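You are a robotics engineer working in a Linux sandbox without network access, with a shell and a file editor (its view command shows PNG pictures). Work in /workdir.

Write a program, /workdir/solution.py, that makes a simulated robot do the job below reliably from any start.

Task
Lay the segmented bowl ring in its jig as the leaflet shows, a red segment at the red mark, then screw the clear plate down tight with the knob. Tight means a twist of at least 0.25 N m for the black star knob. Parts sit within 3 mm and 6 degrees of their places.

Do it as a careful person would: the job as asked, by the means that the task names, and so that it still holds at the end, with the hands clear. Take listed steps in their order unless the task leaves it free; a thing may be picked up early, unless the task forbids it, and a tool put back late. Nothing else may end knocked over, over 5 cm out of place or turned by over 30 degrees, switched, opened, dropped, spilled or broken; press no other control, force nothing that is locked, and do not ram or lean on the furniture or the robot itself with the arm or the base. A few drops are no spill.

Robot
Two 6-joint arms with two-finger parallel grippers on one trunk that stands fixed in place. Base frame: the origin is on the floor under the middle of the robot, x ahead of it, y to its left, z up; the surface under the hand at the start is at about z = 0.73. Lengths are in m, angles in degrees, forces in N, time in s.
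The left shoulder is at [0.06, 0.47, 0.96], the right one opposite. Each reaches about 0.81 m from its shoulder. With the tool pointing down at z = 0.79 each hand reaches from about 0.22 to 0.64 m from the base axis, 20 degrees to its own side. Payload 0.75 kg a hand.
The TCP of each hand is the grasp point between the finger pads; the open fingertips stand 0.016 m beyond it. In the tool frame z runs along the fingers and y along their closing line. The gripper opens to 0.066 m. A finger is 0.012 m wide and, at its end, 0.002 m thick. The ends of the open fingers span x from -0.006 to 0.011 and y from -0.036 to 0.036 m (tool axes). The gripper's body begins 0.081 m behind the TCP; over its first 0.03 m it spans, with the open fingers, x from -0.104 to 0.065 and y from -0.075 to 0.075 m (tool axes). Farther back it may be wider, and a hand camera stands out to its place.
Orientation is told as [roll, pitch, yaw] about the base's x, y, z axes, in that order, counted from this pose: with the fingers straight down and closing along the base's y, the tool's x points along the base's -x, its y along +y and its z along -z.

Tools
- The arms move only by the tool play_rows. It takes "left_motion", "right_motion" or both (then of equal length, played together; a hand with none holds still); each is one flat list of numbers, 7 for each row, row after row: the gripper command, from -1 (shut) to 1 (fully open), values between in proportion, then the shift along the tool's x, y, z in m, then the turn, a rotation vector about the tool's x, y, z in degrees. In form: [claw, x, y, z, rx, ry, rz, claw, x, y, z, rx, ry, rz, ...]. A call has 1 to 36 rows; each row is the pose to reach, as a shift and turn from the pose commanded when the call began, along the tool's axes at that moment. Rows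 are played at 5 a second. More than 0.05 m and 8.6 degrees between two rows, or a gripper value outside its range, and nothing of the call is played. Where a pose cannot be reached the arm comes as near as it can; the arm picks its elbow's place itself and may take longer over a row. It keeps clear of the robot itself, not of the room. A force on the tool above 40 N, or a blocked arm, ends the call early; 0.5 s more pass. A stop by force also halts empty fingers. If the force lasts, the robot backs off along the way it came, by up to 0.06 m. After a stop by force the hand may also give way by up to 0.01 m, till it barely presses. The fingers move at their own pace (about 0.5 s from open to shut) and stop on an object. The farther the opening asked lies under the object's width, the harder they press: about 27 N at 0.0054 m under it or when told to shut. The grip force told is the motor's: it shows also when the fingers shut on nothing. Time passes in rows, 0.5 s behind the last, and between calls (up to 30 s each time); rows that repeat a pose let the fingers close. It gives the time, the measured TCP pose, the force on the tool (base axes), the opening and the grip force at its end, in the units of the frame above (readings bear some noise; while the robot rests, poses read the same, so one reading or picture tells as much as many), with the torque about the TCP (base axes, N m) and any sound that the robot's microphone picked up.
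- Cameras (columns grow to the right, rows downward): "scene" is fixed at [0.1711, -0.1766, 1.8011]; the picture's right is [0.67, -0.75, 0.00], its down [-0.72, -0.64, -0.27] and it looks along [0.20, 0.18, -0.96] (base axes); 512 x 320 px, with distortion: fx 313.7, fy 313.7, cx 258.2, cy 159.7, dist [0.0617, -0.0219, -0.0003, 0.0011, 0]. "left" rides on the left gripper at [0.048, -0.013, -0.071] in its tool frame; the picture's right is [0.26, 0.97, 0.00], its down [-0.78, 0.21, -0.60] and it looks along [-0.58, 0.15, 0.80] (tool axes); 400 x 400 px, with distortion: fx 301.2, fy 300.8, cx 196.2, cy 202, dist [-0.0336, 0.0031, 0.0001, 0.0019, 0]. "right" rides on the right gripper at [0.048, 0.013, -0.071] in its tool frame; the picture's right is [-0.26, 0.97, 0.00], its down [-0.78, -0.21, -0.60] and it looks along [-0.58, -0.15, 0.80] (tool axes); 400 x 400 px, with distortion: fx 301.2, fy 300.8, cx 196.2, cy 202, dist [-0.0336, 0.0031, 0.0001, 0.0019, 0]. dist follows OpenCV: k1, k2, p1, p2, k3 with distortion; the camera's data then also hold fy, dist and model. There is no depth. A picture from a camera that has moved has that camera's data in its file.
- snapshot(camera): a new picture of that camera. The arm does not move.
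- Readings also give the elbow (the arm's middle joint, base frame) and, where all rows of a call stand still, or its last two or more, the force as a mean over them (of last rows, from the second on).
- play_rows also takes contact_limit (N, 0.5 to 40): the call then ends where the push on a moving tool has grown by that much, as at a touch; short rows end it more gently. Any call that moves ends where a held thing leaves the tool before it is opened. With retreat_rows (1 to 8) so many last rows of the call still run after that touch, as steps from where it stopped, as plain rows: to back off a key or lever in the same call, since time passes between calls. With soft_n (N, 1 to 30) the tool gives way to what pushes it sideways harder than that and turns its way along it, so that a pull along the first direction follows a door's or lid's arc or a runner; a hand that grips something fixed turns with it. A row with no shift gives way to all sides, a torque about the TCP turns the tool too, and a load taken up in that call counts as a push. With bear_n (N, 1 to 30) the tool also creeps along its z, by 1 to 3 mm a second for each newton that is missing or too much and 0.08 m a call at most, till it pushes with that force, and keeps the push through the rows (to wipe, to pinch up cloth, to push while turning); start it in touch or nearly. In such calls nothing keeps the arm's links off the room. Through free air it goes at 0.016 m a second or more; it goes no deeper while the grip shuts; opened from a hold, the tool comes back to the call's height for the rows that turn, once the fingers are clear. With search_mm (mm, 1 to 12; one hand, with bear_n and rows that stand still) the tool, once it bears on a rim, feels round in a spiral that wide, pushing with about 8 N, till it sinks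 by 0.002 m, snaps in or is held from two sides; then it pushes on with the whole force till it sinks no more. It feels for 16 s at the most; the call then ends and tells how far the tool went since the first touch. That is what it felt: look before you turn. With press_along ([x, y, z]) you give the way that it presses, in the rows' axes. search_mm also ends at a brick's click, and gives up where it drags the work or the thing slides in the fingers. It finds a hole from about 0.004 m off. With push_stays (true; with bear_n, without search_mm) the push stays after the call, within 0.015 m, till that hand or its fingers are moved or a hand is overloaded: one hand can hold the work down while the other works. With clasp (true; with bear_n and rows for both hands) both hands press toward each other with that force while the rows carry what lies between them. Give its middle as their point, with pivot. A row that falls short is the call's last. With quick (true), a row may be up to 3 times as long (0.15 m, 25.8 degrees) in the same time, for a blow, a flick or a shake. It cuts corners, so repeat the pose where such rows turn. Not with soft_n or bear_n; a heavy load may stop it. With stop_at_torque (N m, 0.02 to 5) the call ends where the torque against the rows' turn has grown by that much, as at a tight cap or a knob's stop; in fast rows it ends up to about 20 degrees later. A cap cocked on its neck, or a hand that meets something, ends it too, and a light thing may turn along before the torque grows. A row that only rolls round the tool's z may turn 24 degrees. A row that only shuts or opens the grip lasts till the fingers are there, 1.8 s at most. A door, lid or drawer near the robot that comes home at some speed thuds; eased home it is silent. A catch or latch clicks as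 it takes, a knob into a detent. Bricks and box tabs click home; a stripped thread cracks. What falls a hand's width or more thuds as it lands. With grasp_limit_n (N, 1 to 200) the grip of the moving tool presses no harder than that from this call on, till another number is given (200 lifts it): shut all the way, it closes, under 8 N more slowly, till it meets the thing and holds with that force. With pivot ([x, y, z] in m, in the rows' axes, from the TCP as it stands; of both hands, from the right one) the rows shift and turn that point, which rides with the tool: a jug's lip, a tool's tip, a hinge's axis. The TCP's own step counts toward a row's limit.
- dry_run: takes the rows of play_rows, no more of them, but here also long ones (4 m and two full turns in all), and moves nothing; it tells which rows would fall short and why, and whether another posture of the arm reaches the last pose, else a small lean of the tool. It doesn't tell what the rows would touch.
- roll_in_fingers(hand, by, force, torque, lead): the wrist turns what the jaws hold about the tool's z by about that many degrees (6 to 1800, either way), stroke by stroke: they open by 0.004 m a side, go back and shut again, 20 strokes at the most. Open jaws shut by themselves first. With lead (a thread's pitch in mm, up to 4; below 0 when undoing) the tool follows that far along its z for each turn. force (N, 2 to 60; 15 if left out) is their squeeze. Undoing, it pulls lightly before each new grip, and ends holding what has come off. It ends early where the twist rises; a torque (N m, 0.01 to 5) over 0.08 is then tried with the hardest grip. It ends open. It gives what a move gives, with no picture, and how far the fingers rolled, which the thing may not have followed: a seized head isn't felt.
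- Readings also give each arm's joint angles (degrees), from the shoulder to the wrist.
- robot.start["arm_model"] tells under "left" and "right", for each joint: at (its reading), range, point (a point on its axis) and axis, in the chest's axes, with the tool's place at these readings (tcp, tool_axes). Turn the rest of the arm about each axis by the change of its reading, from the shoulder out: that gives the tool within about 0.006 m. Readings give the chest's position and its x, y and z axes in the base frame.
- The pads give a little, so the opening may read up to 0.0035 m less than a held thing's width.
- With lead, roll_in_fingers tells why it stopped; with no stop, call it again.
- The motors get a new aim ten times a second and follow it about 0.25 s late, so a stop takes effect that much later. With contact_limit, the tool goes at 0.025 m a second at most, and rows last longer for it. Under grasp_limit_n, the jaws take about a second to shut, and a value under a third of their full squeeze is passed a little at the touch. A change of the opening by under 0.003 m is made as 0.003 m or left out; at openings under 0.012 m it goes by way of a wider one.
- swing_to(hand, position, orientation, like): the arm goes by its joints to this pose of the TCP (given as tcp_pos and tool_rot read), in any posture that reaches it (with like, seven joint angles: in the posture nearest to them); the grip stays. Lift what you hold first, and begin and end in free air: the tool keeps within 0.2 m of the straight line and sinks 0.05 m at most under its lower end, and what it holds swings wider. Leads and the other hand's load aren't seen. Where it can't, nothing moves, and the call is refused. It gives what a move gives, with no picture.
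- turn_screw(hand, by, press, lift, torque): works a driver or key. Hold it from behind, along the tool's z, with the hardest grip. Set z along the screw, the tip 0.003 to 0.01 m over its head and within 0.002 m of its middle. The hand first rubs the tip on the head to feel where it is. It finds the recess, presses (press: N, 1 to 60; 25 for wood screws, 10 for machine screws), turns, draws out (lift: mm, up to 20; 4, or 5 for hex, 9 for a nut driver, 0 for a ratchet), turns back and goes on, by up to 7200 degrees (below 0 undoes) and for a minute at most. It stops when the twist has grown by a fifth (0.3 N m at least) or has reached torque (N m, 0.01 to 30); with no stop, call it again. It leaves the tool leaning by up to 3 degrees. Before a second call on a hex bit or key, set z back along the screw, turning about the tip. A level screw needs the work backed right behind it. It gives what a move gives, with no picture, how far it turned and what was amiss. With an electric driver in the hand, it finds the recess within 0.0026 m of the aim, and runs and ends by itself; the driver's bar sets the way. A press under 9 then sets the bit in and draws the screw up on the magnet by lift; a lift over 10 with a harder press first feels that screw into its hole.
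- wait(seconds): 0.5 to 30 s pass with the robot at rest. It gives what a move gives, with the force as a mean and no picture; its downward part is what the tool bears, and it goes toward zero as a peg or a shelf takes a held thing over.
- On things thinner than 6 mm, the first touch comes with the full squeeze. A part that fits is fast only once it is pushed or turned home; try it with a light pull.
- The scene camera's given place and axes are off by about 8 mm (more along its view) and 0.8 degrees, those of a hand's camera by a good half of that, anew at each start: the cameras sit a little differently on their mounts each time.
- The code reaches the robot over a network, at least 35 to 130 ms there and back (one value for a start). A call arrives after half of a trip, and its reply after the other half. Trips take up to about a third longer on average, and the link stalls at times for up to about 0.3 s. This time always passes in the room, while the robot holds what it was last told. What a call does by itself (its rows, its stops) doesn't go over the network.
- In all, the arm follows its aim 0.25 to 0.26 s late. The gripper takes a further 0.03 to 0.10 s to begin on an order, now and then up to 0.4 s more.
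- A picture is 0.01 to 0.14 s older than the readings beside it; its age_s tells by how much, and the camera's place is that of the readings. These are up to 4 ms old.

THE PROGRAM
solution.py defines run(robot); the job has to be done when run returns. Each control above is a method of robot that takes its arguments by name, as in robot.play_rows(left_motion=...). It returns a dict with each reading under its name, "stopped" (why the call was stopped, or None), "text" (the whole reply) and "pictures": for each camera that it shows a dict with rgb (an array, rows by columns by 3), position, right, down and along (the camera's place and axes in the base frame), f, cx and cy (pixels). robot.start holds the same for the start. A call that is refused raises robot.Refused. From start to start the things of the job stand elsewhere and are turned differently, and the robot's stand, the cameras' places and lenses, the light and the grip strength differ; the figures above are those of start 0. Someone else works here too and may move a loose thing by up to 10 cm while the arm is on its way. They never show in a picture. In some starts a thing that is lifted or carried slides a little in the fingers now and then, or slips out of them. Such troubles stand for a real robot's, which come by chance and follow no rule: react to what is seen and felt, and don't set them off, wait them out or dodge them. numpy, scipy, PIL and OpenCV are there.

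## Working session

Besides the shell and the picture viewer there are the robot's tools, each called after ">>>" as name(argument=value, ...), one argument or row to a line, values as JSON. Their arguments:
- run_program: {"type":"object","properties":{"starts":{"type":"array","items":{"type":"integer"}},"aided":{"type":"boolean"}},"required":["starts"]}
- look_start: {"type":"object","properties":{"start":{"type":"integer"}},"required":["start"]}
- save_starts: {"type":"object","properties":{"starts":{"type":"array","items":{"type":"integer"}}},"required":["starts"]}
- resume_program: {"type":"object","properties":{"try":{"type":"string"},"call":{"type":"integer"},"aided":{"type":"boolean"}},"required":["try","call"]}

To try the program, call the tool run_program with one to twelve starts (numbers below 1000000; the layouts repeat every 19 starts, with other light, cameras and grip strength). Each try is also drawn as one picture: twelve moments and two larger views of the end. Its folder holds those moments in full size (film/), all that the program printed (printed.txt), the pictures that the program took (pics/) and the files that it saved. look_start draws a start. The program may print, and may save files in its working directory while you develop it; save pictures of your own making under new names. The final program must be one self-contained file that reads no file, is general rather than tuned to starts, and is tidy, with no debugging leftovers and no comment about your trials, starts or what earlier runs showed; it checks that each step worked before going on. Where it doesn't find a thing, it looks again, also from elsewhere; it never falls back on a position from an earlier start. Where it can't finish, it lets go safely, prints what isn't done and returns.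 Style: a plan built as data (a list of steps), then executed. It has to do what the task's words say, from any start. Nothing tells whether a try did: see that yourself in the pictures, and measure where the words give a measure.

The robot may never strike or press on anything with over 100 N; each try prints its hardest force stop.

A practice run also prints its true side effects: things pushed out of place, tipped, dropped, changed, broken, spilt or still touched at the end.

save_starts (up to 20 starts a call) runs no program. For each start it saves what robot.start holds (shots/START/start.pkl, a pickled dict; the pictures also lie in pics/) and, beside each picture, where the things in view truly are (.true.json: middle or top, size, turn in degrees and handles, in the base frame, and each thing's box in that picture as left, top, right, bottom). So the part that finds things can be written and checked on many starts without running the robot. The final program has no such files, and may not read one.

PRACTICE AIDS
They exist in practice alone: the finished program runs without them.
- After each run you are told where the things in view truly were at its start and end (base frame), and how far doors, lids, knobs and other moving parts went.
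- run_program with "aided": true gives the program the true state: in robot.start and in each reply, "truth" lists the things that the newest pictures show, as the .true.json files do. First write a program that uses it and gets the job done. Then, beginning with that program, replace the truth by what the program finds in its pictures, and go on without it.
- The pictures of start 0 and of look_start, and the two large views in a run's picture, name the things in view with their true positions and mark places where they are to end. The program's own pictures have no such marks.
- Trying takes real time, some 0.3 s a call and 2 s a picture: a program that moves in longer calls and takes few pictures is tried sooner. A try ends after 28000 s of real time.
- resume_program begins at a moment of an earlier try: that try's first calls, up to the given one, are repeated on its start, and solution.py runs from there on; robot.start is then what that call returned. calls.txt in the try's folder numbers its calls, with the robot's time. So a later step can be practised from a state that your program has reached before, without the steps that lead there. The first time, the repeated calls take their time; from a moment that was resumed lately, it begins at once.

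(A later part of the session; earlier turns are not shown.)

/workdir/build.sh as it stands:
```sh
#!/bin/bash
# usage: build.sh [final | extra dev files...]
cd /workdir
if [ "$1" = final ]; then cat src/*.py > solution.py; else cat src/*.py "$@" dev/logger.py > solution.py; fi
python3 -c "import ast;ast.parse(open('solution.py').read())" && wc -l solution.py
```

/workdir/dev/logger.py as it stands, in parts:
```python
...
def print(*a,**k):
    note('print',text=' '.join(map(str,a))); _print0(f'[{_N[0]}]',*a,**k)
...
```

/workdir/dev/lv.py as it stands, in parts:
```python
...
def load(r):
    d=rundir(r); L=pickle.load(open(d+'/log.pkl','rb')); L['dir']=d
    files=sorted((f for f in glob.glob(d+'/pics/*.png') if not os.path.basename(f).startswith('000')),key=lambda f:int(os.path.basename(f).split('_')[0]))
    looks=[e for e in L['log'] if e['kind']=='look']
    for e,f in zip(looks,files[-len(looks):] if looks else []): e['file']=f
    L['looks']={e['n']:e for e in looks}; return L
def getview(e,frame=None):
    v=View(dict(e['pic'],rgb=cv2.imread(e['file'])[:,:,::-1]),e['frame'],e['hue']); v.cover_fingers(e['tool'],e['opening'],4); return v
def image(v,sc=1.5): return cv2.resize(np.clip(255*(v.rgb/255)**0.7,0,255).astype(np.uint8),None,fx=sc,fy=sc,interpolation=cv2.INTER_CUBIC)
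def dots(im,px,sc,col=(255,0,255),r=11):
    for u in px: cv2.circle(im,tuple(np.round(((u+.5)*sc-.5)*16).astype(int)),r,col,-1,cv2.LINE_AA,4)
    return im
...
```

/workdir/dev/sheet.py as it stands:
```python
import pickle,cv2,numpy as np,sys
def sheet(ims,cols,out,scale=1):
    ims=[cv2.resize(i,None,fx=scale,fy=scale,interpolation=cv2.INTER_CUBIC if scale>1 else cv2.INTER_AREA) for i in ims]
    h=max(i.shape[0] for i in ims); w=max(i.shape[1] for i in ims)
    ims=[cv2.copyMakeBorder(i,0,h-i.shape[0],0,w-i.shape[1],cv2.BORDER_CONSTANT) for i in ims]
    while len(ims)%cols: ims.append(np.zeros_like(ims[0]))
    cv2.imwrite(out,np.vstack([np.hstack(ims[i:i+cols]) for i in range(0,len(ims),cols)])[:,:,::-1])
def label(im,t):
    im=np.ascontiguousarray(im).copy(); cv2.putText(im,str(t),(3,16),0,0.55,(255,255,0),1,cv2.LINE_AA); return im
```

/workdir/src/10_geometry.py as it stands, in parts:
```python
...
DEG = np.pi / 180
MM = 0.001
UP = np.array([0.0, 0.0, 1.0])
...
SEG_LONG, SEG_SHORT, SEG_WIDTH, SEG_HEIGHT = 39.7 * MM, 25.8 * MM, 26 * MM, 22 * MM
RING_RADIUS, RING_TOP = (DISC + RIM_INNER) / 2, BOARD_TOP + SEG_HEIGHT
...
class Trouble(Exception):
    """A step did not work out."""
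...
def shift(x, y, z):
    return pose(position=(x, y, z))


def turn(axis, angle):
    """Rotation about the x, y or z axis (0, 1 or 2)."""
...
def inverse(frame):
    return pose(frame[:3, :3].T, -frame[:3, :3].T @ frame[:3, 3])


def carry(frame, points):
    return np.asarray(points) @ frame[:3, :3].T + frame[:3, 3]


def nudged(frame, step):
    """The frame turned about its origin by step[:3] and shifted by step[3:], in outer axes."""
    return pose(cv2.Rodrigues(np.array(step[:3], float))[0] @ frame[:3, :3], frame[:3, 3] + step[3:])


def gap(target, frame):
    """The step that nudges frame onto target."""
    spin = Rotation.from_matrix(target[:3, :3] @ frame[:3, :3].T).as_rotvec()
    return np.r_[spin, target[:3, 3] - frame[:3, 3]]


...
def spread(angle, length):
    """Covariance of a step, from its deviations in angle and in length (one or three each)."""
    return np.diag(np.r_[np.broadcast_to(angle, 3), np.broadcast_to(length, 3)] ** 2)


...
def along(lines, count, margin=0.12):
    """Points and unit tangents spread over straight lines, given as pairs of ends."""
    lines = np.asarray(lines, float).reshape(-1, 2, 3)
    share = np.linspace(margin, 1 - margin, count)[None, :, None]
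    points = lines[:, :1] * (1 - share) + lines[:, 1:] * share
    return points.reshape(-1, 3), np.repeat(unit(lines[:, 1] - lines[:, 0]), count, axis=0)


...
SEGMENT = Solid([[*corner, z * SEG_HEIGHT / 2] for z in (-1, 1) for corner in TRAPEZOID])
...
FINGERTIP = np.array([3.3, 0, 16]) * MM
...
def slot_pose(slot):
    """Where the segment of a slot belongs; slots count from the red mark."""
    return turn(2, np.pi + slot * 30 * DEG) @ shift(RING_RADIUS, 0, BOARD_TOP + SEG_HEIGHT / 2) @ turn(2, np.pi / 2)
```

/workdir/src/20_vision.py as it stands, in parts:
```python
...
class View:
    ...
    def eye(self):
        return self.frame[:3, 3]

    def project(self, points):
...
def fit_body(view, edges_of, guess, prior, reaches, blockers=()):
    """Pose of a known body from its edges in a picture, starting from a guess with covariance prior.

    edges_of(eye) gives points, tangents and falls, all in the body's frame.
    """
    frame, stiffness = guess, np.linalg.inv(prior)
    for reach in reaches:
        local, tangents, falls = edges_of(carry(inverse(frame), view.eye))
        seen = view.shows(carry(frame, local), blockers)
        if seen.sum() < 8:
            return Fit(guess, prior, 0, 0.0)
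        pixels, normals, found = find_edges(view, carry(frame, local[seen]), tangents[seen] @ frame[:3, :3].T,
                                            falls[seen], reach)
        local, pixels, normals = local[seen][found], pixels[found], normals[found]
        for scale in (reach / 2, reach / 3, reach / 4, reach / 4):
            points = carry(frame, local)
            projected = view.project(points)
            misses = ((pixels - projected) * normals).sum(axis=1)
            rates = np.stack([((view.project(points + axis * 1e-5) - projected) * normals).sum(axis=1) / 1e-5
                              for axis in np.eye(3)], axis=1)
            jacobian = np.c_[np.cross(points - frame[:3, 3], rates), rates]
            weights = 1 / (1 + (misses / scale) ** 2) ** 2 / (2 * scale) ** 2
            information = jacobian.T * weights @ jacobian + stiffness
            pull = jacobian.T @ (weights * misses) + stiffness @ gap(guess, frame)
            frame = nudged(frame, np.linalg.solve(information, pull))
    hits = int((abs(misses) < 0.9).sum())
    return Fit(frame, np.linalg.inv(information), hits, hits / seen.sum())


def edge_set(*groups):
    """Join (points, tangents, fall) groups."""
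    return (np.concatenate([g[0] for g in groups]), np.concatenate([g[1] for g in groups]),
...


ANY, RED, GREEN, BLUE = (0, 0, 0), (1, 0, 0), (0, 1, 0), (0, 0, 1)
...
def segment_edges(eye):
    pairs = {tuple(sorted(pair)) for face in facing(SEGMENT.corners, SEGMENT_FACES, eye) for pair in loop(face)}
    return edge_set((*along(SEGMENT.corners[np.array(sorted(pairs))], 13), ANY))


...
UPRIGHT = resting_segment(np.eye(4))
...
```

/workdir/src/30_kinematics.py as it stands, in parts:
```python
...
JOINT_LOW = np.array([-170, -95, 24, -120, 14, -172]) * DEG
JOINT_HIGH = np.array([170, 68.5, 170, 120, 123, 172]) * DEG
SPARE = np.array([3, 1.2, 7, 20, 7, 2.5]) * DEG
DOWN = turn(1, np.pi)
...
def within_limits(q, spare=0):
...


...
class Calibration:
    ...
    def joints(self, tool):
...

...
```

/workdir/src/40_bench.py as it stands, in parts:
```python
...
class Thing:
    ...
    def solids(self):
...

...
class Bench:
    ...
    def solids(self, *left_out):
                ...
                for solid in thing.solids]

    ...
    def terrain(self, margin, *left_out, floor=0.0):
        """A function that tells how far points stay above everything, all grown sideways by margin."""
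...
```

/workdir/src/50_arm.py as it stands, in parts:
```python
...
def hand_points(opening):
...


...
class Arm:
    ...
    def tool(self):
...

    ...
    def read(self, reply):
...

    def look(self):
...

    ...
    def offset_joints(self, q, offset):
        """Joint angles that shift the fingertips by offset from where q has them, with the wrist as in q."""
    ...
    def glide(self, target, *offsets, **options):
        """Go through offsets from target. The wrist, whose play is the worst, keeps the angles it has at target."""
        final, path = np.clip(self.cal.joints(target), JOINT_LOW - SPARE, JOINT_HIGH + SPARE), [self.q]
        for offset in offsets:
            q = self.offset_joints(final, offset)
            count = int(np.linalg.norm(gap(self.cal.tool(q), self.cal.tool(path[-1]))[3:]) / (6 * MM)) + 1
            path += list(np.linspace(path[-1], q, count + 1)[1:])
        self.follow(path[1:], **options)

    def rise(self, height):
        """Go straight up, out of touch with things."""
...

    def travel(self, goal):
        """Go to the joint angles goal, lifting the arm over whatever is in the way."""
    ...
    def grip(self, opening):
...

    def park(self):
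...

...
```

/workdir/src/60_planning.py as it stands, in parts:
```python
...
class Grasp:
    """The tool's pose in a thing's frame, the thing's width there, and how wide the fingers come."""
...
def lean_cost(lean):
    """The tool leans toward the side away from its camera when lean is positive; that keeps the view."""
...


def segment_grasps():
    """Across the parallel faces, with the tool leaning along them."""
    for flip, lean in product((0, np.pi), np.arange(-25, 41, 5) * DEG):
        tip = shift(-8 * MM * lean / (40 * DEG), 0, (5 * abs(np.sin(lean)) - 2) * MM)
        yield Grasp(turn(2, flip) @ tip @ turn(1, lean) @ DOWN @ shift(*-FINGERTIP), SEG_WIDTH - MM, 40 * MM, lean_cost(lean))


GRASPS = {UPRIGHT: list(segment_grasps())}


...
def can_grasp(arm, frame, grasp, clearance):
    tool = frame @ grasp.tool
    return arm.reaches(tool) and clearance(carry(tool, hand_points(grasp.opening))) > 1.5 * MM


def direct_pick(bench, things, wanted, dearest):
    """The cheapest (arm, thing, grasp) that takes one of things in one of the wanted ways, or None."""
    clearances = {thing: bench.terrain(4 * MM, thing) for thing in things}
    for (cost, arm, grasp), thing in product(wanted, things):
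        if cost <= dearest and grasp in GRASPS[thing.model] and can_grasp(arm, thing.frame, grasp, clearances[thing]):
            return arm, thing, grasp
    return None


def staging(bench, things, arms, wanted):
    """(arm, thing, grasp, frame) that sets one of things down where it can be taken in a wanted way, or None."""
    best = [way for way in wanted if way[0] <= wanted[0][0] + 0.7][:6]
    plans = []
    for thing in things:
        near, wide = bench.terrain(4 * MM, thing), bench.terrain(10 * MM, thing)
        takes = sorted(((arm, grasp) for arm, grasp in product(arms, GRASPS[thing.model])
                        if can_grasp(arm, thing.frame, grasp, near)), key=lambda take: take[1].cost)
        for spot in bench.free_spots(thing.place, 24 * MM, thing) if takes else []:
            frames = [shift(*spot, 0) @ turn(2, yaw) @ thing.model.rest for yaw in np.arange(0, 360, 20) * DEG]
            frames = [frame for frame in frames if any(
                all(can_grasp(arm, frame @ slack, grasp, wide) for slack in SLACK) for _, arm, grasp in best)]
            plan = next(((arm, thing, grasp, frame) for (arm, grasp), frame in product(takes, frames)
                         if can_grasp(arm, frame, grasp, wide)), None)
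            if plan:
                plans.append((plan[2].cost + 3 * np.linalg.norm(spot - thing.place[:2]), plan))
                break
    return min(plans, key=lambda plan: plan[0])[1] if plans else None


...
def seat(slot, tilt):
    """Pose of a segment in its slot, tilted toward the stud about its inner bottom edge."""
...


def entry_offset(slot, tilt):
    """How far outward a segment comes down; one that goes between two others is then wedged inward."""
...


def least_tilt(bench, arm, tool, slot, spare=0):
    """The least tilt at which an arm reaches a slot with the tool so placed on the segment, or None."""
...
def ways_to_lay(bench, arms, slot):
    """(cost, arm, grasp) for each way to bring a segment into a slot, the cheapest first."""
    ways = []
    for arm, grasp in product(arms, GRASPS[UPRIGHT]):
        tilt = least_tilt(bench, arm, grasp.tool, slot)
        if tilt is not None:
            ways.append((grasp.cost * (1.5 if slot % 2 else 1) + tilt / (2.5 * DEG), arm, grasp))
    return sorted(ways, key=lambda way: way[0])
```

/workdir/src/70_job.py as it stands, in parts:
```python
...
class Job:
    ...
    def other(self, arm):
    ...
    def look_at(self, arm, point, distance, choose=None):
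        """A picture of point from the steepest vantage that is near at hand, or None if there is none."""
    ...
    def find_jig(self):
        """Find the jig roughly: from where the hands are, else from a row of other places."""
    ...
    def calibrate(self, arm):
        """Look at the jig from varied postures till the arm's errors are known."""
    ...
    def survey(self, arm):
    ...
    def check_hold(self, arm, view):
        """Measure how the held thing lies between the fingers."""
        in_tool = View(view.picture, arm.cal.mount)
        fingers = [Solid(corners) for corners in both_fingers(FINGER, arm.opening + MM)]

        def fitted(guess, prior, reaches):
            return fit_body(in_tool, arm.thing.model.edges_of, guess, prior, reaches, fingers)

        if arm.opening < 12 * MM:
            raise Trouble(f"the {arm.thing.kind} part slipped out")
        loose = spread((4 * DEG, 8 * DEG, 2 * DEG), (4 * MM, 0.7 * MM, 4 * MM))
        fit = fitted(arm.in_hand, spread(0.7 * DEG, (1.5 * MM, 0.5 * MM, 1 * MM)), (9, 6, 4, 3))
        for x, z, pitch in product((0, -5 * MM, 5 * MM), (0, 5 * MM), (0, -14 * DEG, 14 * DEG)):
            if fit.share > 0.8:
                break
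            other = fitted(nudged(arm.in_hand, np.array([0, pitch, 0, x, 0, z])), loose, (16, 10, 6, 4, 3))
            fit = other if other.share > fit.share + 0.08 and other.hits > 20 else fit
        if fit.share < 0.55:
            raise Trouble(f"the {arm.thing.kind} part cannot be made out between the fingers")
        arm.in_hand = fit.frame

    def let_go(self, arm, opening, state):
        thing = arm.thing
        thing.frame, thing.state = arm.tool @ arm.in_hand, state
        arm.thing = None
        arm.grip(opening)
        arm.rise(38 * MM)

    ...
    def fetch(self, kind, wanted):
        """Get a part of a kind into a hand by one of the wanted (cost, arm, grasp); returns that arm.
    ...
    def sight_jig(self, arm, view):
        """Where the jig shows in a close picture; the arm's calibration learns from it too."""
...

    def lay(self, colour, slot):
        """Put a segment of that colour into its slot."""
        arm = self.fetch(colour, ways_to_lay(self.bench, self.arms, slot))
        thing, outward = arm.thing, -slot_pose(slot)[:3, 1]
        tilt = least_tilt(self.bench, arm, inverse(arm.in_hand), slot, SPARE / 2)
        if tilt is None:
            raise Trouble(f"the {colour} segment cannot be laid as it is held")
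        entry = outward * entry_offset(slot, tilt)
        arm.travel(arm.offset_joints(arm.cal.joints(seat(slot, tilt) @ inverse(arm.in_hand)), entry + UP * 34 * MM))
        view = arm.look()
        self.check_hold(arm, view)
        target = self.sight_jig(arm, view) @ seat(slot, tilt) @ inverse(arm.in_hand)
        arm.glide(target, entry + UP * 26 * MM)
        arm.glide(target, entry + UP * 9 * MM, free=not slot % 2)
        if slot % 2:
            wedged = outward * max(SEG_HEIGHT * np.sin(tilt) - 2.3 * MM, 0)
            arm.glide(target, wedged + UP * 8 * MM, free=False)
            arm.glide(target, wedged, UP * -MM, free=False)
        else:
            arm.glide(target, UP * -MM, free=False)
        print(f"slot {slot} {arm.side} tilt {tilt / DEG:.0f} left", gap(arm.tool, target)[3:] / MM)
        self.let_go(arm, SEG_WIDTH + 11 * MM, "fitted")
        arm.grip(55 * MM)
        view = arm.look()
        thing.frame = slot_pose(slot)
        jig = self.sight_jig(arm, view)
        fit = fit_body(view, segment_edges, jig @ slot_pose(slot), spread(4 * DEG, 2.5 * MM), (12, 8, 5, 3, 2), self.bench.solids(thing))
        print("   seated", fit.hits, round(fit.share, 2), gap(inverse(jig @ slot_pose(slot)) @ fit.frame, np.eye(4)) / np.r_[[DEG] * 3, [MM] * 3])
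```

View /workdir/dev/a.png

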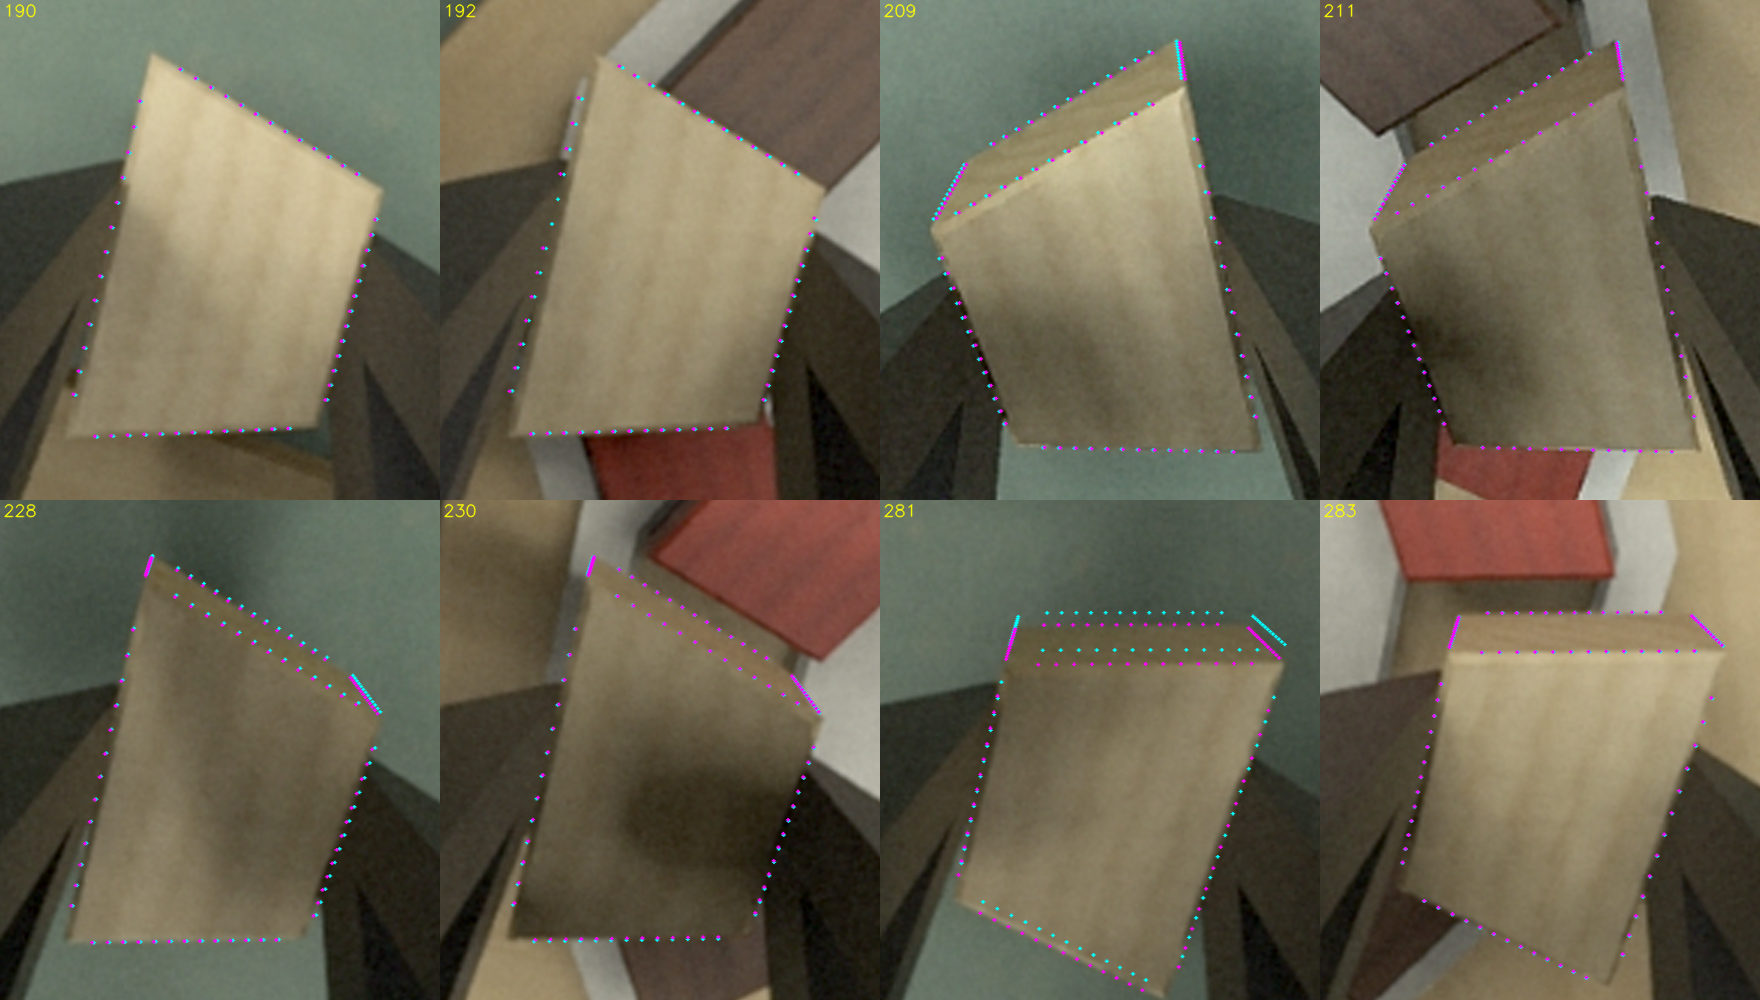

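```bash
cd /workdir; python3 - <<'EOF'
import re
def sub(path, old, new, count=1):
    s=open(path).read(); assert s.count(old)>=1, (path, old[:60]); open(path,'w').write(s.replace(old,new,count))
sub('src/20_vision.py','''    hits = int((abs(misses) < 0.9).sum())
''','''    hits = int((abs(misses) < max(0.9, 0.55 * MM * view.focal[0] / np.linalg.norm(frame[:3, 3] - view.eye))).sum())
''')
sub('src/20_vision.py','''    return edge_set((*along(SEGMENT.corners[np.array(sorted(pairs))], 13), ANY))
''','''    eased = SEGMENT.corners - 0.2 * MM * np.sign(SEGMENT.corners)
    return edge_set((*along(eased[np.array(sorted(pairs))], 13), ANY))
''')
sub('src/50_arm.py','''        final, path = np.clip(self.cal.joints(target), JOINT_LOW - SPARE, JOINT_HIGH + SPARE), [self.q]
''','''        final, path = self.cal.joints(target), [self.q]
        if not within_limits(final, SPARE):
            raise Trouble(f"the {self.side} arm does not reach its aim")
''')
sub('src/60_planning.py','''def segment_grasps():
    """Across the parallel faces, with the tool leaning along them."""
    for flip, lean in product((0, np.pi), np.arange(-25, 41, 5) * DEG):
        tip = shift(-8 * MM * lean / (40 * DEG), 0, (5 * abs(np.sin(lean)) - 2) * MM)
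        yield Grasp(turn(2, flip) @ tip @ turn(1, lean) @ DOWN @ shift(*-FINGERTIP), SEG_WIDTH - MM, 40 * MM, lean_cost(lean))


GRASPS = {UPRIGHT: list(segment_grasps())}
''','''def leaning(lean, depth, ahead=0.0):
    """The tool's pose with its fingertips' lower corner at the height depth, closing along y."""
    return shift(-ahead, 0, depth + 5 * MM * abs(np.sin(lean))) @ turn(1, lean) @ DOWN @ shift(*-FINGERTIP)


def segment_grasps(depth, opening, cost):
    """Across the parallel faces, with the tool leaning along them."""
    return [Grasp(turn(2, flip) @ leaning(lean, depth, 8 * MM * lean / (40 * DEG)), SEG_WIDTH - MM, opening, cost + lean_cost(lean))
            for flip, lean in product((0, np.pi), np.arange(-25, 41, 5) * DEG)]


LAYING_GRASPS = segment_grasps(-2 * MM, 40 * MM, 0) + segment_grasps(-2 * MM, 33 * MM, 0.8)
GRASPS = {UPRIGHT: LAYING_GRASPS + segment_grasps(5.6 * MM, 33 * MM, 3)}
''')
sub('src/60_planning.py','''    for arm, grasp in product(arms, GRASPS[UPRIGHT]):
        tilt = least_tilt''','''    for arm, grasp in product(arms, LAYING_GRASPS):
        tilt = least_tilt''')
sub('src/60_planning.py','''clearance(carry(tool, hand_points(grasp.opening))) > 1.5 * MM''','''clearance(carry(tool, hand_points(grasp.opening))) > 1.2 * MM''')
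sub('src/60_planning.py','''    clearances = {thing: bench.terrain(4 * MM, thing) for thing in things}''','''    clearances = {thing: bench.terrain(2 * MM, thing) for thing in things}''')
sub('src/60_planning.py','''near, wide = bench.terrain(4 * MM, thing), bench''','''near, wide = bench.terrain(2 * MM, thing), bench''')
s=open('src/70_job.py').read()
a=s.index('        loose = spread((4 * DEG'); b=s.index('    def let_go')
s=s[:a]+'''        loose = spread((3 * DEG, 8 * DEG, 2 * DEG), (4 * MM, 0.7 * MM, 4 * MM))
        fit = fitted(arm.in_hand, spread(0.6 * DEG, (1.5 * MM, 0.5 * MM, 1 * MM)), (10, 7, 5, 5))
        if fit.share < 0.78:
            others = [fitted(nudged(arm.in_hand, np.array([0, pitch, 0, x, 0, z])), loose, (16, 10, 7, 5, 5))
                      for x, z, pitch in product((0, -5 * MM, 5 * MM), (0, 5 * MM), (0, -14 * DEG, 14 * DEG))]
            best = max(others, key=lambda other: other.share * (other.hits > 25))
            fit = best if best.share > fit.share + 0.15 else fit
        if fit.share < 0.55:
            raise Trouble(f"the {arm.thing.kind} part cannot be made out between the fingers")
        arm.in_hand = fit.frame

'''+s[b:]
a=s.index('    def lay(self')
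s=s[:a]+'''    def lay(self, colour, slot):
        """Put a segment of that colour into its slot."""
        arm = self.fetch(colour, ways_to_lay(self.bench, self.arms, slot))
        thing = arm.thing
        if not any(self.insert(arm, slot) for _ in range(3)):
            raise Trouble(f"the {colour} segment does not go into its slot")
        self.let_go(arm, SEG_WIDTH + 11 * MM, "fitted")
        arm.grip(55 * MM)
        view = arm.look()
        thing.frame = slot_pose(slot)
        jig = self.sight_jig(arm, view)
        fit = fit_body(view, segment_edges, jig @ slot_pose(slot), spread(2 * DEG, 2 * MM), (12, 8, 5, 3, 3), self.bench.solids(thing))
        print("   seated", fit.hits, round(fit.share, 2), gap(inverse(jig @ slot_pose(slot)) @ fit.frame, np.eye(4)) / np.r_[[DEG] * 3, [MM] * 3])

    def insert(self, arm, slot):
        """Lower the held segment into its slot. Tells whether it got to the bottom."""
        def approach():
            tilt = least_tilt(self.bench, arm, inverse(arm.in_hand), slot, SPARE / 2)
            if tilt is None:
                raise Trouble(f"the {arm.thing.kind} segment cannot be laid as it is held")
            return tilt, seat(slot, tilt) @ inverse(arm.in_hand), outward * entry_offset(slot, tilt)

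        outward, sideways = -slot_pose(slot)[:3, 1], slot_pose(slot)[:3, 0]
        tilt, target, entry = approach()
        arm.travel(arm.offset_joints(arm.cal.joints(target), entry + UP * 34 * MM))
        view = arm.look()
        self.check_hold(arm, view)
        jig = self.sight_jig(arm, view)
        tilt, target, entry = approach()
        target = jig @ target
        arm.glide(target, entry + UP * 26 * MM)
        arm.glide(target, entry + UP * 9 * MM, free=not slot % 2)
        wedged = outward * max(SEG_HEIGHT * np.sin(tilt) - 2.3 * MM, 0) * (slot % 2)
        if slot % 2:
            arm.glide(target, wedged + UP * 8 * MM, free=False)
        arm.glide(target, wedged, UP * -MM, free=False)
        print(f"slot {slot} {arm.side} tilt {tilt / DEG:.0f} left", gap(arm.tool, target)[3:] / MM)
        for size in (1.5 * MM, 3 * MM):
            if arm.tool[2, 3] - target[2, 3] > 2.8 * MM:
                arm.glide(target, *(way * size - UP * MM for way in (-outward, sideways, outward, -sideways, -outward, 0)), free=False)
                print("  wiggled", gap(arm.tool, target)[3:] / MM)
        down = arm.tool[2, 3] - target[2, 3] < 2.8 * MM
        if not down:
            arm.rise(30 * MM)
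        return down
'''
open('src/70_job.py','w').write(s)
EOF
cat > dev/e8.py <<'EOF'

def run(robot):
    job=Job(robot); job.find_jig()
    for arm in job.arms:
        job.calibrate(arm); job.survey(arm)
    for colour,slot in [('red',0),('red',4),('red',8),('dark',2),('dark',6),('dark',10)]+[('pale',k) for k in (7,5,9,3,11,1)]:
        for k in range(3):
            try:
                job.lay(colour,slot); break
            except Trouble as e:
                print('TROUBLE',slot,e)
                for a in job.arms:
                    if a.thing:
                        p=carry(a.tool,[0,0,0]); a.thing=None; job.look_at(a,p[:2],0.25); job.look_at(a,(0,0),0.25); return
                    if isinstance(e,Stopped): a.rise(0.04)
    for arm in job.arms: job.look_at(arm,(0,0,RING_TOP),0.2)
    for a in job.arms: a.park()
EOF
./build.sh dev/e8.py
```

```text
1350 solution.py
```

>>> run_program(
  starts=[0,3,6,10],
  aided=true,
)

```text
start 0: the program ran to its end; ended at 882 s after 361 calls; force stops 0; side effects: none; picture: runs/013_start0/film.png
truly, at the start (base frame, m): red segment middle [0.413, 0.228, 0.741], turned -36.0 degrees; pale segment middle [0.433, -0.177, 0.741], turned 179.0 degrees; dark segment middle [0.324, 0.092, 0.741], turned 24.0 degrees; pale segment middle [0.441, -0.25, 0.741], turned -165.0 degrees; red segment middle [0.431, -0.435, 0.741], turned -10.0 degrees; pale segment middle [0.365, 0.332, 0.741], turned -177.0 degrees; dark segment middle [0.312, -0.184, 0.741], turned -118.0 degrees; pale segment middle [0.326, 0.237, 0.741], turned -116.0 degrees; red segment middle [0.394, -0.32, 0.741], turned -87.0 degrees; pale segment middle [0.484, 0.345, 0.741], turned 109.0 degrees; dark segment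 middle [0.512, -0.364, 0.741], turned 144.0 degrees; pale segment middle [0.336, 0.017, 0.741], turned 8.0 degrees; clear press plate middle [0.532, 0.201, 0.742], turned -93.0 degrees; black star knob middle [0.55, -0.235, 0.742], turned -43.0 degrees; dark wooden button middle [0.365, 0.53, 0.749], turned -90.0 degrees; brass cap nut middle [0.365, 0.575, 0.758], turned -90.0 degrees
truly, at the end (base frame, m): red segment middle [0.496, 0.004, 0.756], turned 150.0 degrees; pale segment middle [0.412, -0.082, 0.756], turned -60.0 degrees; dark segment middle [0.527, -0.049, 0.756], turned 90.0 degrees; pale segment middle [0.519, -0.081, 0.756], turned 60.0 degrees; red segment middle [0.403, -0.05, 0.756], turned -90.0 degrees; pale segment middle [0.465, -0.112, 0.756], turned 0.0 degrees; dark segment middle [0.435, -0.104, 0.756], turned -30.0 degrees; pale segment middle [0.465, 0.012, 0.756], turned 180.0 degrees; red segment middle [0.496, -0.104, 0.756], turned 30.0 degrees; pale segment middle [0.412, -0.018, 0.756], turned -120.0 degrees; dark segment middle [0.435, 0.004, 0.756], turned -150.0 degrees; pale segment middle [0.518, -0.018, 0.756], turned 120.0 degrees; clear press plate middle [0.532, 0.201, 0.742], turned -93.0 degrees; black star knob middle [0.55, -0.235, 0.742], turned -43.0 degrees; dark wooden button middle [0.365, 0.53, 0.749], turned -90.0 degrees; brass cap nut middle [0.365, 0.575, 0.758], turned -90.0 degrees
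[70] slot 0 right tilt 0 left [-0.09  0.19  0.67]
[74]    seated 80 0.88 [-1.2   1.76  0.16  0.23 -0.21  0.54]
[87] slot 4 right tilt 0 left [0.78 0.64 1.05]
[91]    seated 91 1.0 [-0.61 -1.05 -0.09  0.69  0.4   1.68]
[96] TROUBLE 8 the red part was not where it had been
[112] TROUBLE 8 the red part was not where it had been
[138] slot 8 left tilt 0 left [-1.12 -0.56  1.79]
[142]    seated 52 1.0 [-0.65 -0.19  0.74  2.06  0.25  0.16]
[157] slot 2 right tilt 0 left [0.04 0.35 0.87]
[161]    seated 84 0.92 [-0.55 -0.71 -0.16  0.11  0.45  1.29]
[165] TROUBLE 6 the dark part was not where it had been
[180] slot 6 right tilt 0 left [ 0.6  -0.04  3.22]
[181]   wiggled [0.93 1.29 2.18]
[185]    seated 52 1.0 [-0.66  0.39  0.33  0.45  0.57  0.5 ]
[199] slot 10 right tilt 0 left [0.87 1.07 4.36]
[200]   wiggled [ 0.43 -0.31  0.64]
[204]    seated 86 0.95 [0.03 1.85 0.03 0.19 0.41 0.6 ]
[220] slot 7 left tilt 0 left [ 0.12 -0.74  1.7 ]
[224]    seated 52 1.0 [ 0.19  0.04  0.1   0.95 -0.01  2.33]
[239] slot 5 right tilt 0 left [0.56 0.14 1.8 ]
[243]    seated 52 1.0 [ 0.31  0.13  0.26  0.33 -0.09  1.38]
[258] slot 9 left tilt 0 left [ 0.48 -0.88  3.52]
[259]   wiggled [ 0.7  -1.08  1.53]
[263]    seated 52 1.0 [ 0.34 -0.22  0.3   0.33 -0.2   1.19]
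[294] slot 3 right tilt 0 left [0.65 0.13 1.84]
[298]    seated 50 0.96 [ 0.66  0.49 -0.    0.59 -0.3   1.95]
[314] slot 11 left tilt 0 left [ 0.91 -0.9   1.75]
[318]    seated 26 1.0 [-0.18 -0.04 -0.11  0.    0.55  0.55]
[349] slot 1 right tilt 0 left [0.47 0.31 1.  ]
[353]    seated 52 1.0 [-0.26 -0.33  0.11 -0.07  0.53  1.91]
calls 361 t 881.7 cpu 50

start 3: the program ran to its end; ended at 758 s after 324 calls; force stops 0; side effects: none; picture: runs/013_start3/film.png
truly, at the start (base frame, m): red segment middle [0.451, 0.214, 0.741], turned 14.0 degrees; pale segment middle [0.367, -0.035, 0.741], turned -81.0 degrees; dark segment middle [0.435, 0.151, 0.741], turned -108.0 degrees; pale segment middle [0.343, -0.211, 0.741], turned 35.0 degrees; red segment middle [0.424, -0.293, 0.741], turned -10.0 degrees; pale segment middle [0.472, 0.395, 0.741], turned -52.0 degrees; dark segment middle [0.338, -0.151, 0.741], turned 24.0 degrees; pale segment middle [0.44, 0.314, 0.741], turned 109.0 degrees; red segment middle [0.319, -0.338, 0.741], turned 137.0 degrees; pale segment middle [0.625, 0.354, 0.741], turned -110.0 degrees; dark segment middle [0.517, -0.242, 0.741], turned 138.0 degrees; pale segment middle [0.344, 0.054, 0.741], turned 66.0 degrees; clear press plate middle [0.567, 0.237, 0.742], turned -90.0 degrees; black star knob middle [0.416, -0.209, 0.742], turned 105.0 degrees; ring leaflet middle [0.741, -0.103, 0.863], turned -100.0 degrees
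truly, at the end (base frame, m): red segment middle [0.545, 0.054, 0.756], turned 150.0 degrees; pale segment middle [0.462, -0.032, 0.756], turned -60.0 degrees; dark segment middle [0.577, 0.0, 0.756], turned 90.0 degrees; pale segment middle [0.516, -0.062, 0.756], turned 1.0 degrees; red segment middle [0.547, -0.053, 0.756], turned 31.0 degrees; pale segment middle [0.462, 0.032, 0.756], turned -120.0 degrees; dark segment middle [0.485, -0.055, 0.756], turned -29.0 degrees; pale segment middle [0.515, 0.062, 0.756], turned 180.0 degrees; red segment middle [0.453, 0.001, 0.756], turned -90.0 degrees; pale segment middle [0.625, 0.354, 0.741], turned -110.0 degrees; dark segment middle [0.484, 0.054, 0.756], turned -150.0 degrees; pale segment middle [0.568, 0.032, 0.756], turned 120.0 degrees; clear press plate middle [0.567, 0.237, 0.742], turned -90.0 degrees; black star knob middle [0.416, -0.209, 0.742], turned 105.0 degrees; dark wooden button middle [0.415, 0.58, 0.749], turned -90.0 degrees; brass cap nut middle [0.415, 0.625, 0.758], turned -90.0 degrees
[64] TROUBLE 0 the red part was not where it had been
[79] slot 0 right tilt 0 left [-0.17  1.09  0.52]
[83]    seated 89 0.98 [ 0.39 -0.72 -0.13 -0.66  0.32  1.55]
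[97] slot 4 right tilt 0 left [0.4  1.36 2.12]
[101]    seated 50 0.96 [ 0.32  0.61  0.6   1.53 -0.3   1.95]
[117] slot 8 left tilt 0 left [-0.33 -0.91  0.52]
[121]    seated 52 1.0 [ 0.01 -0.12  0.36  1.22 -0.02  1.76]
[136] slot 2 right tilt 0 left [1.12 1.17 5.55]
[137]   wiggled [2.5  2.02 5.88]
[138]   wiggled [2.08 1.84 5.76]
[144] slot 2 right tilt 0 left [0.33 0.3  0.08]
[148]    seated 85 0.93 [-0.24 -0.89 -0.34  0.64  0.22  0.96]
[163] slot 6 left tilt 14 left [ 0.17 -0.03  1.37]
[167]    seated 51 0.98 [ 0.88  0.18 -0.08 -0.13 -0.79 -0.83]
[181] slot 10 right tilt 6 left [0.39 0.44 0.59]
[185]    seated 76 0.84 [ 1.21 -0.2   0.41  0.58 -0.64 -0.9 ]
[201] slot 7 left tilt 0 left [ 0.39 -0.99  2.23]
[205]    seated 52 1.0 [ 0.34  0.03 -0.02  0.65 -0.05  2.16]
[225] TROUBLE 5 the pale part was not where it had been
[229] TROUBLE 5 the pale part was not where it had been
[233] TROUBLE 5 the pale part was not where it had been
[250] slot 9 left tilt 0 left [ 0.76 -1.15  1.54]
[254]    seated 52 1.0 [ 0.01 -0.41  0.16  0.74 -0.22  1.85]
[271] slot 3 right tilt 0 left [0.24 0.51 0.33]
[275]    seated 47 1.0 [ 0.03  1.2  -0.1   0.29 -0.49  1.03]
[291] slot 11 left tilt 0 left [ 0.69 -0.44  0.81]
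[295]    seated 40 1.0 [ 0.03 -0.31 -0.51 -0.2  -0.07  0.28]
[310] slot 1 right tilt 0 left [0.7  0.65 4.88]
[311]   wiggled [0.92 2.31 6.52]
[312]   wiggled [-0.21  0.32  1.1 ]
[316]    seated 52 1.0 [-0.36 -0.94  0.11 -0.22  0.55  2.3 ]
calls 324 t 758.4 cpu 35

start 6: the program ran to its end; ended at 903 s after 389 calls; force stops 0; side effects: none; picture: runs/013_start6/film.png
truly, at the start (base frame, m): red segment middle [0.462, 0.092, 0.741], turned -91.0 degrees; pale segment middle [0.467, -0.222, 0.741], turned 71.0 degrees; dark segment middle [0.335, -0.12, 0.741], turned -143.0 degrees; pale segment middle [0.384, -0.315, 0.741], turned -143.0 degrees; red segment middle [0.572, -0.477, 0.741], turned -153.0 degrees; pale segment middle [0.412, 0.168, 0.741], turned 23.0 degrees; dark segment middle [0.337, -0.241, 0.741], turned -10.0 degrees; pale segment middle [0.338, 0.136, 0.741], turned 45.0 degrees; red segment middle [0.415, -0.441, 0.741], turned -97.0 degrees; pale segment middle [0.449, 0.255, 0.741], turned -102.0 degrees; dark segment middle [0.359, -0.405, 0.741], turned -153.0 degrees; pale segment middle [0.406, 0.061, 0.741], turned -42.0 degrees; clear press plate middle [0.599, 0.173, 0.742], turned -143.0 degrees; black star knob middle [0.537, -0.271, 0.742], turned 91.0 degrees
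truly, at the end (base frame, m): red segment middle [0.547, -0.047, 0.756], turned 150.0 degrees; pale segment middle [0.569, -0.069, 0.756], turned 120.0 degrees; dark segment middle [0.484, -0.046, 0.756], turned -150.0 degrees; pale segment middle [0.569, -0.13, 0.756], turned 60.0 degrees; red segment middle [0.453, -0.1, 0.756], turned -90.0 degrees; pale segment middle [0.462, -0.069, 0.756], turned -120.0 degrees; dark segment middle [0.484, -0.154, 0.756], turned -30.0 degrees; pale segment middle [0.515, -0.162, 0.756], turned 0.0 degrees; red segment middle [0.547, -0.153, 0.756], turned 30.0 degrees; pale segment middle [0.462, -0.131, 0.756], turned -60.0 degrees; dark segment middle [0.577, -0.1, 0.756], turned 90.0 degrees; pale segment middle [0.516, -0.038, 0.756], turned 180.0 degrees; clear press plate middle [0.599, 0.173, 0.742], turned -143.0 degrees; black star knob middle [0.537, -0.271, 0.742], turned 91.0 degrees; dark wooden button middle [0.415, 0.48, 0.749], turned -90.0 degrees; brass cap nut middle [0.415, 0.525, 0.758], turned -90.0 degrees
[66] TROUBLE 0 the red part was not where it had been
[79] slot 0 right tilt 0 left [-0.01  0.89  0.79]
[83]    seated 86 0.95 [-0.39  1.95 -0.04 -1.1   0.13  0.74]
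[96] slot 4 right tilt 0 left [ 0.06 -0.55  0.8 ]
[100]    seated 80 0.88 [-1.19 -1.09  0.02 -1.01 -0.11  0.93]
[130] slot 8 left tilt 0 left [2.11 0.37 5.85]
[131]   wiggled [ 2.73 -0.    4.75]
[132]   wiggled [1.94 0.57 2.04]
[136]    seated 52 1.0 [-0.06  0.5   0.07 -0.38  0.14  1.95]
[143] TROUBLE 2 the dark part was not where it had been
[157] slot 2 right tilt 0 left [0.08 0.53 0.99]
[161]    seated 73 0.8 [-0.24 -1.02  0.28 -0.45  0.44  1.25]
[174] slot 6 right tilt 0 left [1.13 0.66 4.87]
[175]   wiggled [ 0.66 -0.23  1.81]
[179]    seated 51 0.98 [-0.08  0.41 -0.73  0.56  0.19  1.42]
[194] slot 10 right tilt 0 left [0.64 0.56 1.02]
[198]    seated 82 0.9 [-0.68  2.34 -0.35 -0.87 -0.3   0.98]
[214] slot 7 right tilt 14 left [ 0.33 -0.57  1.36]
[218]    seated 52 1.0 [-0.35  0.48  0.16 -0.4   0.82  1.38]
[233] slot 5 right tilt 0 left [0.59 0.69 1.46]
[237]    seated 52 1.0 [ 0.55 -0.03  0.35  1.59 -0.1   1.47]
[269] slot 9 right tilt 0 left [ 0.86 -0.19  0.81]
[273]    seated 39 1.0 [-0.13 -0.02 -0.02 -0.93  0.32  0.33]
[287] slot 3 right tilt 0 left [-0.52 -0.55  0.94]
[291]    seated 37 0.95 [ 0.13  0.06  0.03  0.12 -0.32  0.39]
[324] slot 11 right tilt 0 left [-0.21 -0.12  0.86]
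[328]    seated 39 1.0 [ 0.14  0.07 -0.05 -0.13  0.17  0.6 ]
[359] slot 1 right tilt 0 left [ 0.55 -0.08  5.  ]
[360]   wiggled [0.68 0.43 5.52]
[361]   wiggled [0.88 0.64 5.53]
[368] slot 1 right tilt 0 left [0.27 0.06 4.05]
[369]   wiggled [0.37 0.18 4.43]
[370]   wiggled [0.36 0.22 4.45]
[377] slot 1 right tilt 0 left [-0.25  0.25  0.61]
[381]    seated 52 1.0 [ 0.06  0.84  0.17  0.17 -0.05  1.25]
calls 389 t 902.6 cpu 36

start 10: the program ran to its end; ended at 638 s after 268 calls; force stops 0; side effects: none; picture: runs/013_start10/film.png
truly, at the start (base frame, m): red segment middle [0.343, 0.082, 0.741], turned 5.0 degrees; pale segment middle [0.358, -0.303, 0.741], turned -135.0 degrees; dark segment middle [0.221, 0.086, 0.741], turned 135.0 degrees; pale segment middle [0.358, -0.23, 0.741], turned 16.0 degrees; red segment middle [0.411, -0.43, 0.741], turned -179.0 degrees; pale segment middle [0.333, 0.242, 0.741], turned -84.0 degrees; dark segment middle [0.252, -0.202, 0.741], turned -148.0 degrees; pale segment middle [0.241, 0.161, 0.741], turned -64.0 degrees; red segment middle [0.252, -0.455, 0.741], turned 65.0 degrees; pale segment middle [0.333, 0.181, 0.741], turned -74.0 degrees; dark segment middle [0.343, -0.367, 0.741], turned 47.0 degrees; pale segment middle [0.281, 0.019, 0.741], turned 179.0 degrees; clear press plate middle [0.468, 0.083, 0.742], turned -85.0 degrees; black star knob middle [0.489, -0.349, 0.742], turned -139.0 degrees; hardwood dowel middle [0.655, -0.177, 1.274], turned -90.0 degrees; timber offcut middle [0.65, -0.115, 1.277], turned -85.0 degrees
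truly, at the end (base frame, m): red segment middle [0.343, 0.082, 0.741], turned 5.0 degrees; pale segment middle [0.468, -0.068, 0.756], turned 120.0 degrees; dark segment middle [0.221, 0.086, 0.741], turned 135.0 degrees; pale segment middle [0.358, -0.23, 0.741], turned 16.0 degrees; red segment middle [0.446, -0.154, 0.756], turned 30.0 degrees; pale segment middle [0.333, 0.242, 0.741], turned -84.0 degrees; dark segment middle [0.477, -0.099, 0.756], turned 90.0 degrees; pale segment middle [0.241, 0.161, 0.741], turned -64.0 degrees; red segment middle [0.353, -0.099, 0.756], turned -90.0 degrees; pale segment middle [0.333, 0.181, 0.741], turned -74.0 degrees; dark segment middle [0.385, -0.154, 0.756], turned -30.0 degrees; pale segment middle [0.469, -0.13, 0.756], turned 60.0 degrees; clear press plate middle [0.468, 0.083, 0.742], turned -85.0 degrees; black star knob middle [0.489, -0.349, 0.742], turned -139.0 degrees; dark wooden button middle [0.315, 0.48, 0.749], turned -90.0 degrees; brass cap nut middle [0.315, 0.525, 0.758], turned -90.0 degrees
[73] slot 0 right tilt 0 left [0.52 1.14 1.13]
[77]    seated 85 0.93 [-0.1  -0.86  0.22 -1.3   0.66  1.77]
[92] slot 4 right tilt 0 left [0.95 0.99 1.39]
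[96]    seated 91 1.0 [-0.29 -0.84  0.01  1.15  0.52  1.53]
[101] TROUBLE 8 the red part was not where it had been
[105] TROUBLE 8 the red part was not where it had been
[109] TROUBLE 8 the red part was not where it had been
[122] slot 2 right tilt 0 left [0.57 0.57 0.95]
[126]    seated 78 0.86 [-0.27 -0.87  0.35  0.24  0.47  1.58]
[140] slot 6 right tilt 0 left [0.78 0.15 0.94]
[144]    seated 82 0.9 [-0.75  1.72 -0.18  0.32 -0.43  0.53]
[145] TROUBLE 10 the right arm stopped: right hand out of reach, approached as far as the arm can
[150] TROUBLE 10 the right arm stopped: right hand out of reach, approached as far as the arm can
[155] TROUBLE 10 the right arm stopped: right hand out of reach, approached as far as the arm can
[175] slot 7 right tilt 0 left [1.06 0.45 5.33]
[176]   wiggled [ 0.06 -0.62  0.85]
[180]    seated 39 0.95 [-0.38 -0.23 -0.29 -0.58  0.96  0.97]
[194] slot 5 right tilt 0 left [0.75 0.79 5.45]
[195]   wiggled [-0.11  0.61  1.46]
[199]    seated 52 1.0 [-0.64  0.    0.01 -0.04  0.87  1.71]
[200] TROUBLE 9 the right arm stopped: right hand out of reach, approached as far as the arm can
[205] TROUBLE 9 the right arm stopped: right hand out of reach, approached as far as the arm can
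[210] TROUBLE 9 the right arm stopped: right hand out of reach, approached as far as the arm can
[215] TROUBLE 3 the right arm stopped: right hand out of reach, approached as far as the arm can
[220] TROUBLE 3 the right arm stopped: right hand out of reach, approached as far as the arm can
[225] TROUBLE 3 the right arm stopped: right hand out of reach, approached as far as the arm can
[231] TROUBLE 11 the right arm stopped: right hand out of reach, approached as far as the arm can
[236] TROUBLE 11 the right arm stopped: right hand out of reach, approached as far as the arm can
[241] TROUBLE 11 the right arm stopped: right hand out of reach, approached as far as the arm can
[246] TROUBLE 1 the right arm stopped: right hand out of reach, approached as far as the arm can
[251] TROUBLE 1 the right arm stopped: right hand out of reach, approached as far as the arm can
[256] TROUBLE 1 the right arm stopped: right hand out of reach, approached as far as the arm can
calls 268 t 638.3 cpu 34
```

```bash
cd /workdir/dev; python3 - <<'EOF'
from lv import *
ims=[]
for r,ns in (('013_start0',(96,112,165)),('013_start3',(64,225)),('013_start6',(66,143)),('013_start10',(101,))):
    L=load(r)
    for n in ns:
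        k=max(m for m,e in L['looks'].items() if m<=n and e['who'].startswith('pick'))
        e=L['looks'][k]; v=getview(e); im=image(v,1.1)
        for kind,f,st in e['things']:
            if st=='loose': dots(im,v.project(carry(f,SEGMENT.corners[4:])),1.1,(0,255,255),25)
        fs=[f for f in L['log'] if f['kind']=='fit' and f['n']==k]
        for f in fs: dots(im,f['pts'],1.1)
        print(r,k,[(f['hits'],round(f['share'],2)) for f in fs], e['hue'])
        ims.append(label(im,f'{r} {k}'))
sheet(ims,4,'a.png')
EOF
python3 lv.py 013_start10 140 150 | cut -c1-160
```

```text
013_start0 94 [(39, np.float64(0.75)), (39, np.float64(0.75)), (39, np.float64(0.75)), (39, np.float64(0.75)), (39, np.float64(0.75)), (39, np.float64(0.75)), (39, np.float64(0.75))] [-0.2 -0.2]
013_start0 110 [(39, np.float64(0.75)), (39, np.float64(0.75)), (39, np.float64(0.75)), (39, np.float64(0.75)), (39, np.float64(0.75)), (39, np.float64(0.75)), (39, np.float64(0.75))] [-0.2 -0.2]
013_start0 163 [(34, np.float64(0.65)), (37, np.float64(0.71))] [-0.2 -0.2]
013_start3 62 [] [-0.2 -0.2]
013_start3 223 [(31, np.float64(0.6)), (38, np.float64(0.73)), (27, np.float64(0.52)), (39, np.float64(0.75)), (39, np.float64(0.75)), (39, np.float64(0.75)), (39, np.float64(0.75)), (39, np.float64(0.75))] [-0.2 -0.2]
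013_start6 64 [] [-0.1 -0.2]
013_start6 141 [] [-0.1 -0.2]
013_start10 99 [(34, np.float64(0.65)), (29, np.float64(0.56)), (30, np.float64(0.58)), (27, np.float64(0.52)), (29, np.float64(0.56)), (30, np.float64(0.58)), (54, np.float64(0.68)), (93, np.float64(0.79)), (64, np.float64(0.97))] [-0.2 -0.1]
140 r glide<insert<lay<run                   at [62.7 -0.7 28.4] miss [ 0.4 -0.3  0.1  0.8  0.2  1.9] 
140 PRINT slot 6 right tilt 0 left [0.78 0.15 0.94]
142 r rise<let_go<lay<run                    at [62.  -1.2 66.9] miss [ 0.2 -0.2 -0.   0.7 -0.1  4.3] 
144 r LOOK lay<run<run open 54.8
144   fit jig_edges sight_jig<lay<run<run 92 0.94 d [ 0.2  0.3  0.  -0.1  0.1 -0.3]
144   fit jig_edges sight_jig<lay<run<run 93 0.94 d [ 0.   0.1  0.  -0.1 -0.  -0.2]
144   fit segment_edges lay<run<run 82 0.90 d [-1.7 -0.8 -0.2  0.4  0.3  0.5]
144 PRINT    seated 82 0.9 [-0.75  1.72 -0.18  0.32 -0.43  0.53]
145 r travel<pick<fetch<lay                  at [-181.1  180.9   53.2] miss [-0.5 -0.1 -0.9 13.1 -6.5 -1.8] exc
145 PRINT TROUBLE 10 the right arm stopped: right hand out of reach, approached as far as the arm can
146 r rise<run<run                           at [-187.5  186.7  100.6] miss [ 0.8 -0.1  0.5 -6.5  5.8  7.5] 
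147 l rise<run<run                           at [-144.7  573.1  285.6] miss [-0.2  0.1  0.1 -2.1 -0.  -0.7] 
148 l travel<park<pick<fetch                 at [-142.5  572.2  243.3] miss [-0.1 -0.2 -0.2 -0.9 -1.  -0.1] 
149 CALL swing_to None
150 r travel<pick<fetch<lay                  at [-188.8  184.8   68.9] miss [ 0.7 -0.5 -0.4  5.4 -2.6 14. ] exc
150 PRINT TROUBLE 10 the right arm stopped: right hand out of reach, approached as far as the arm can
```

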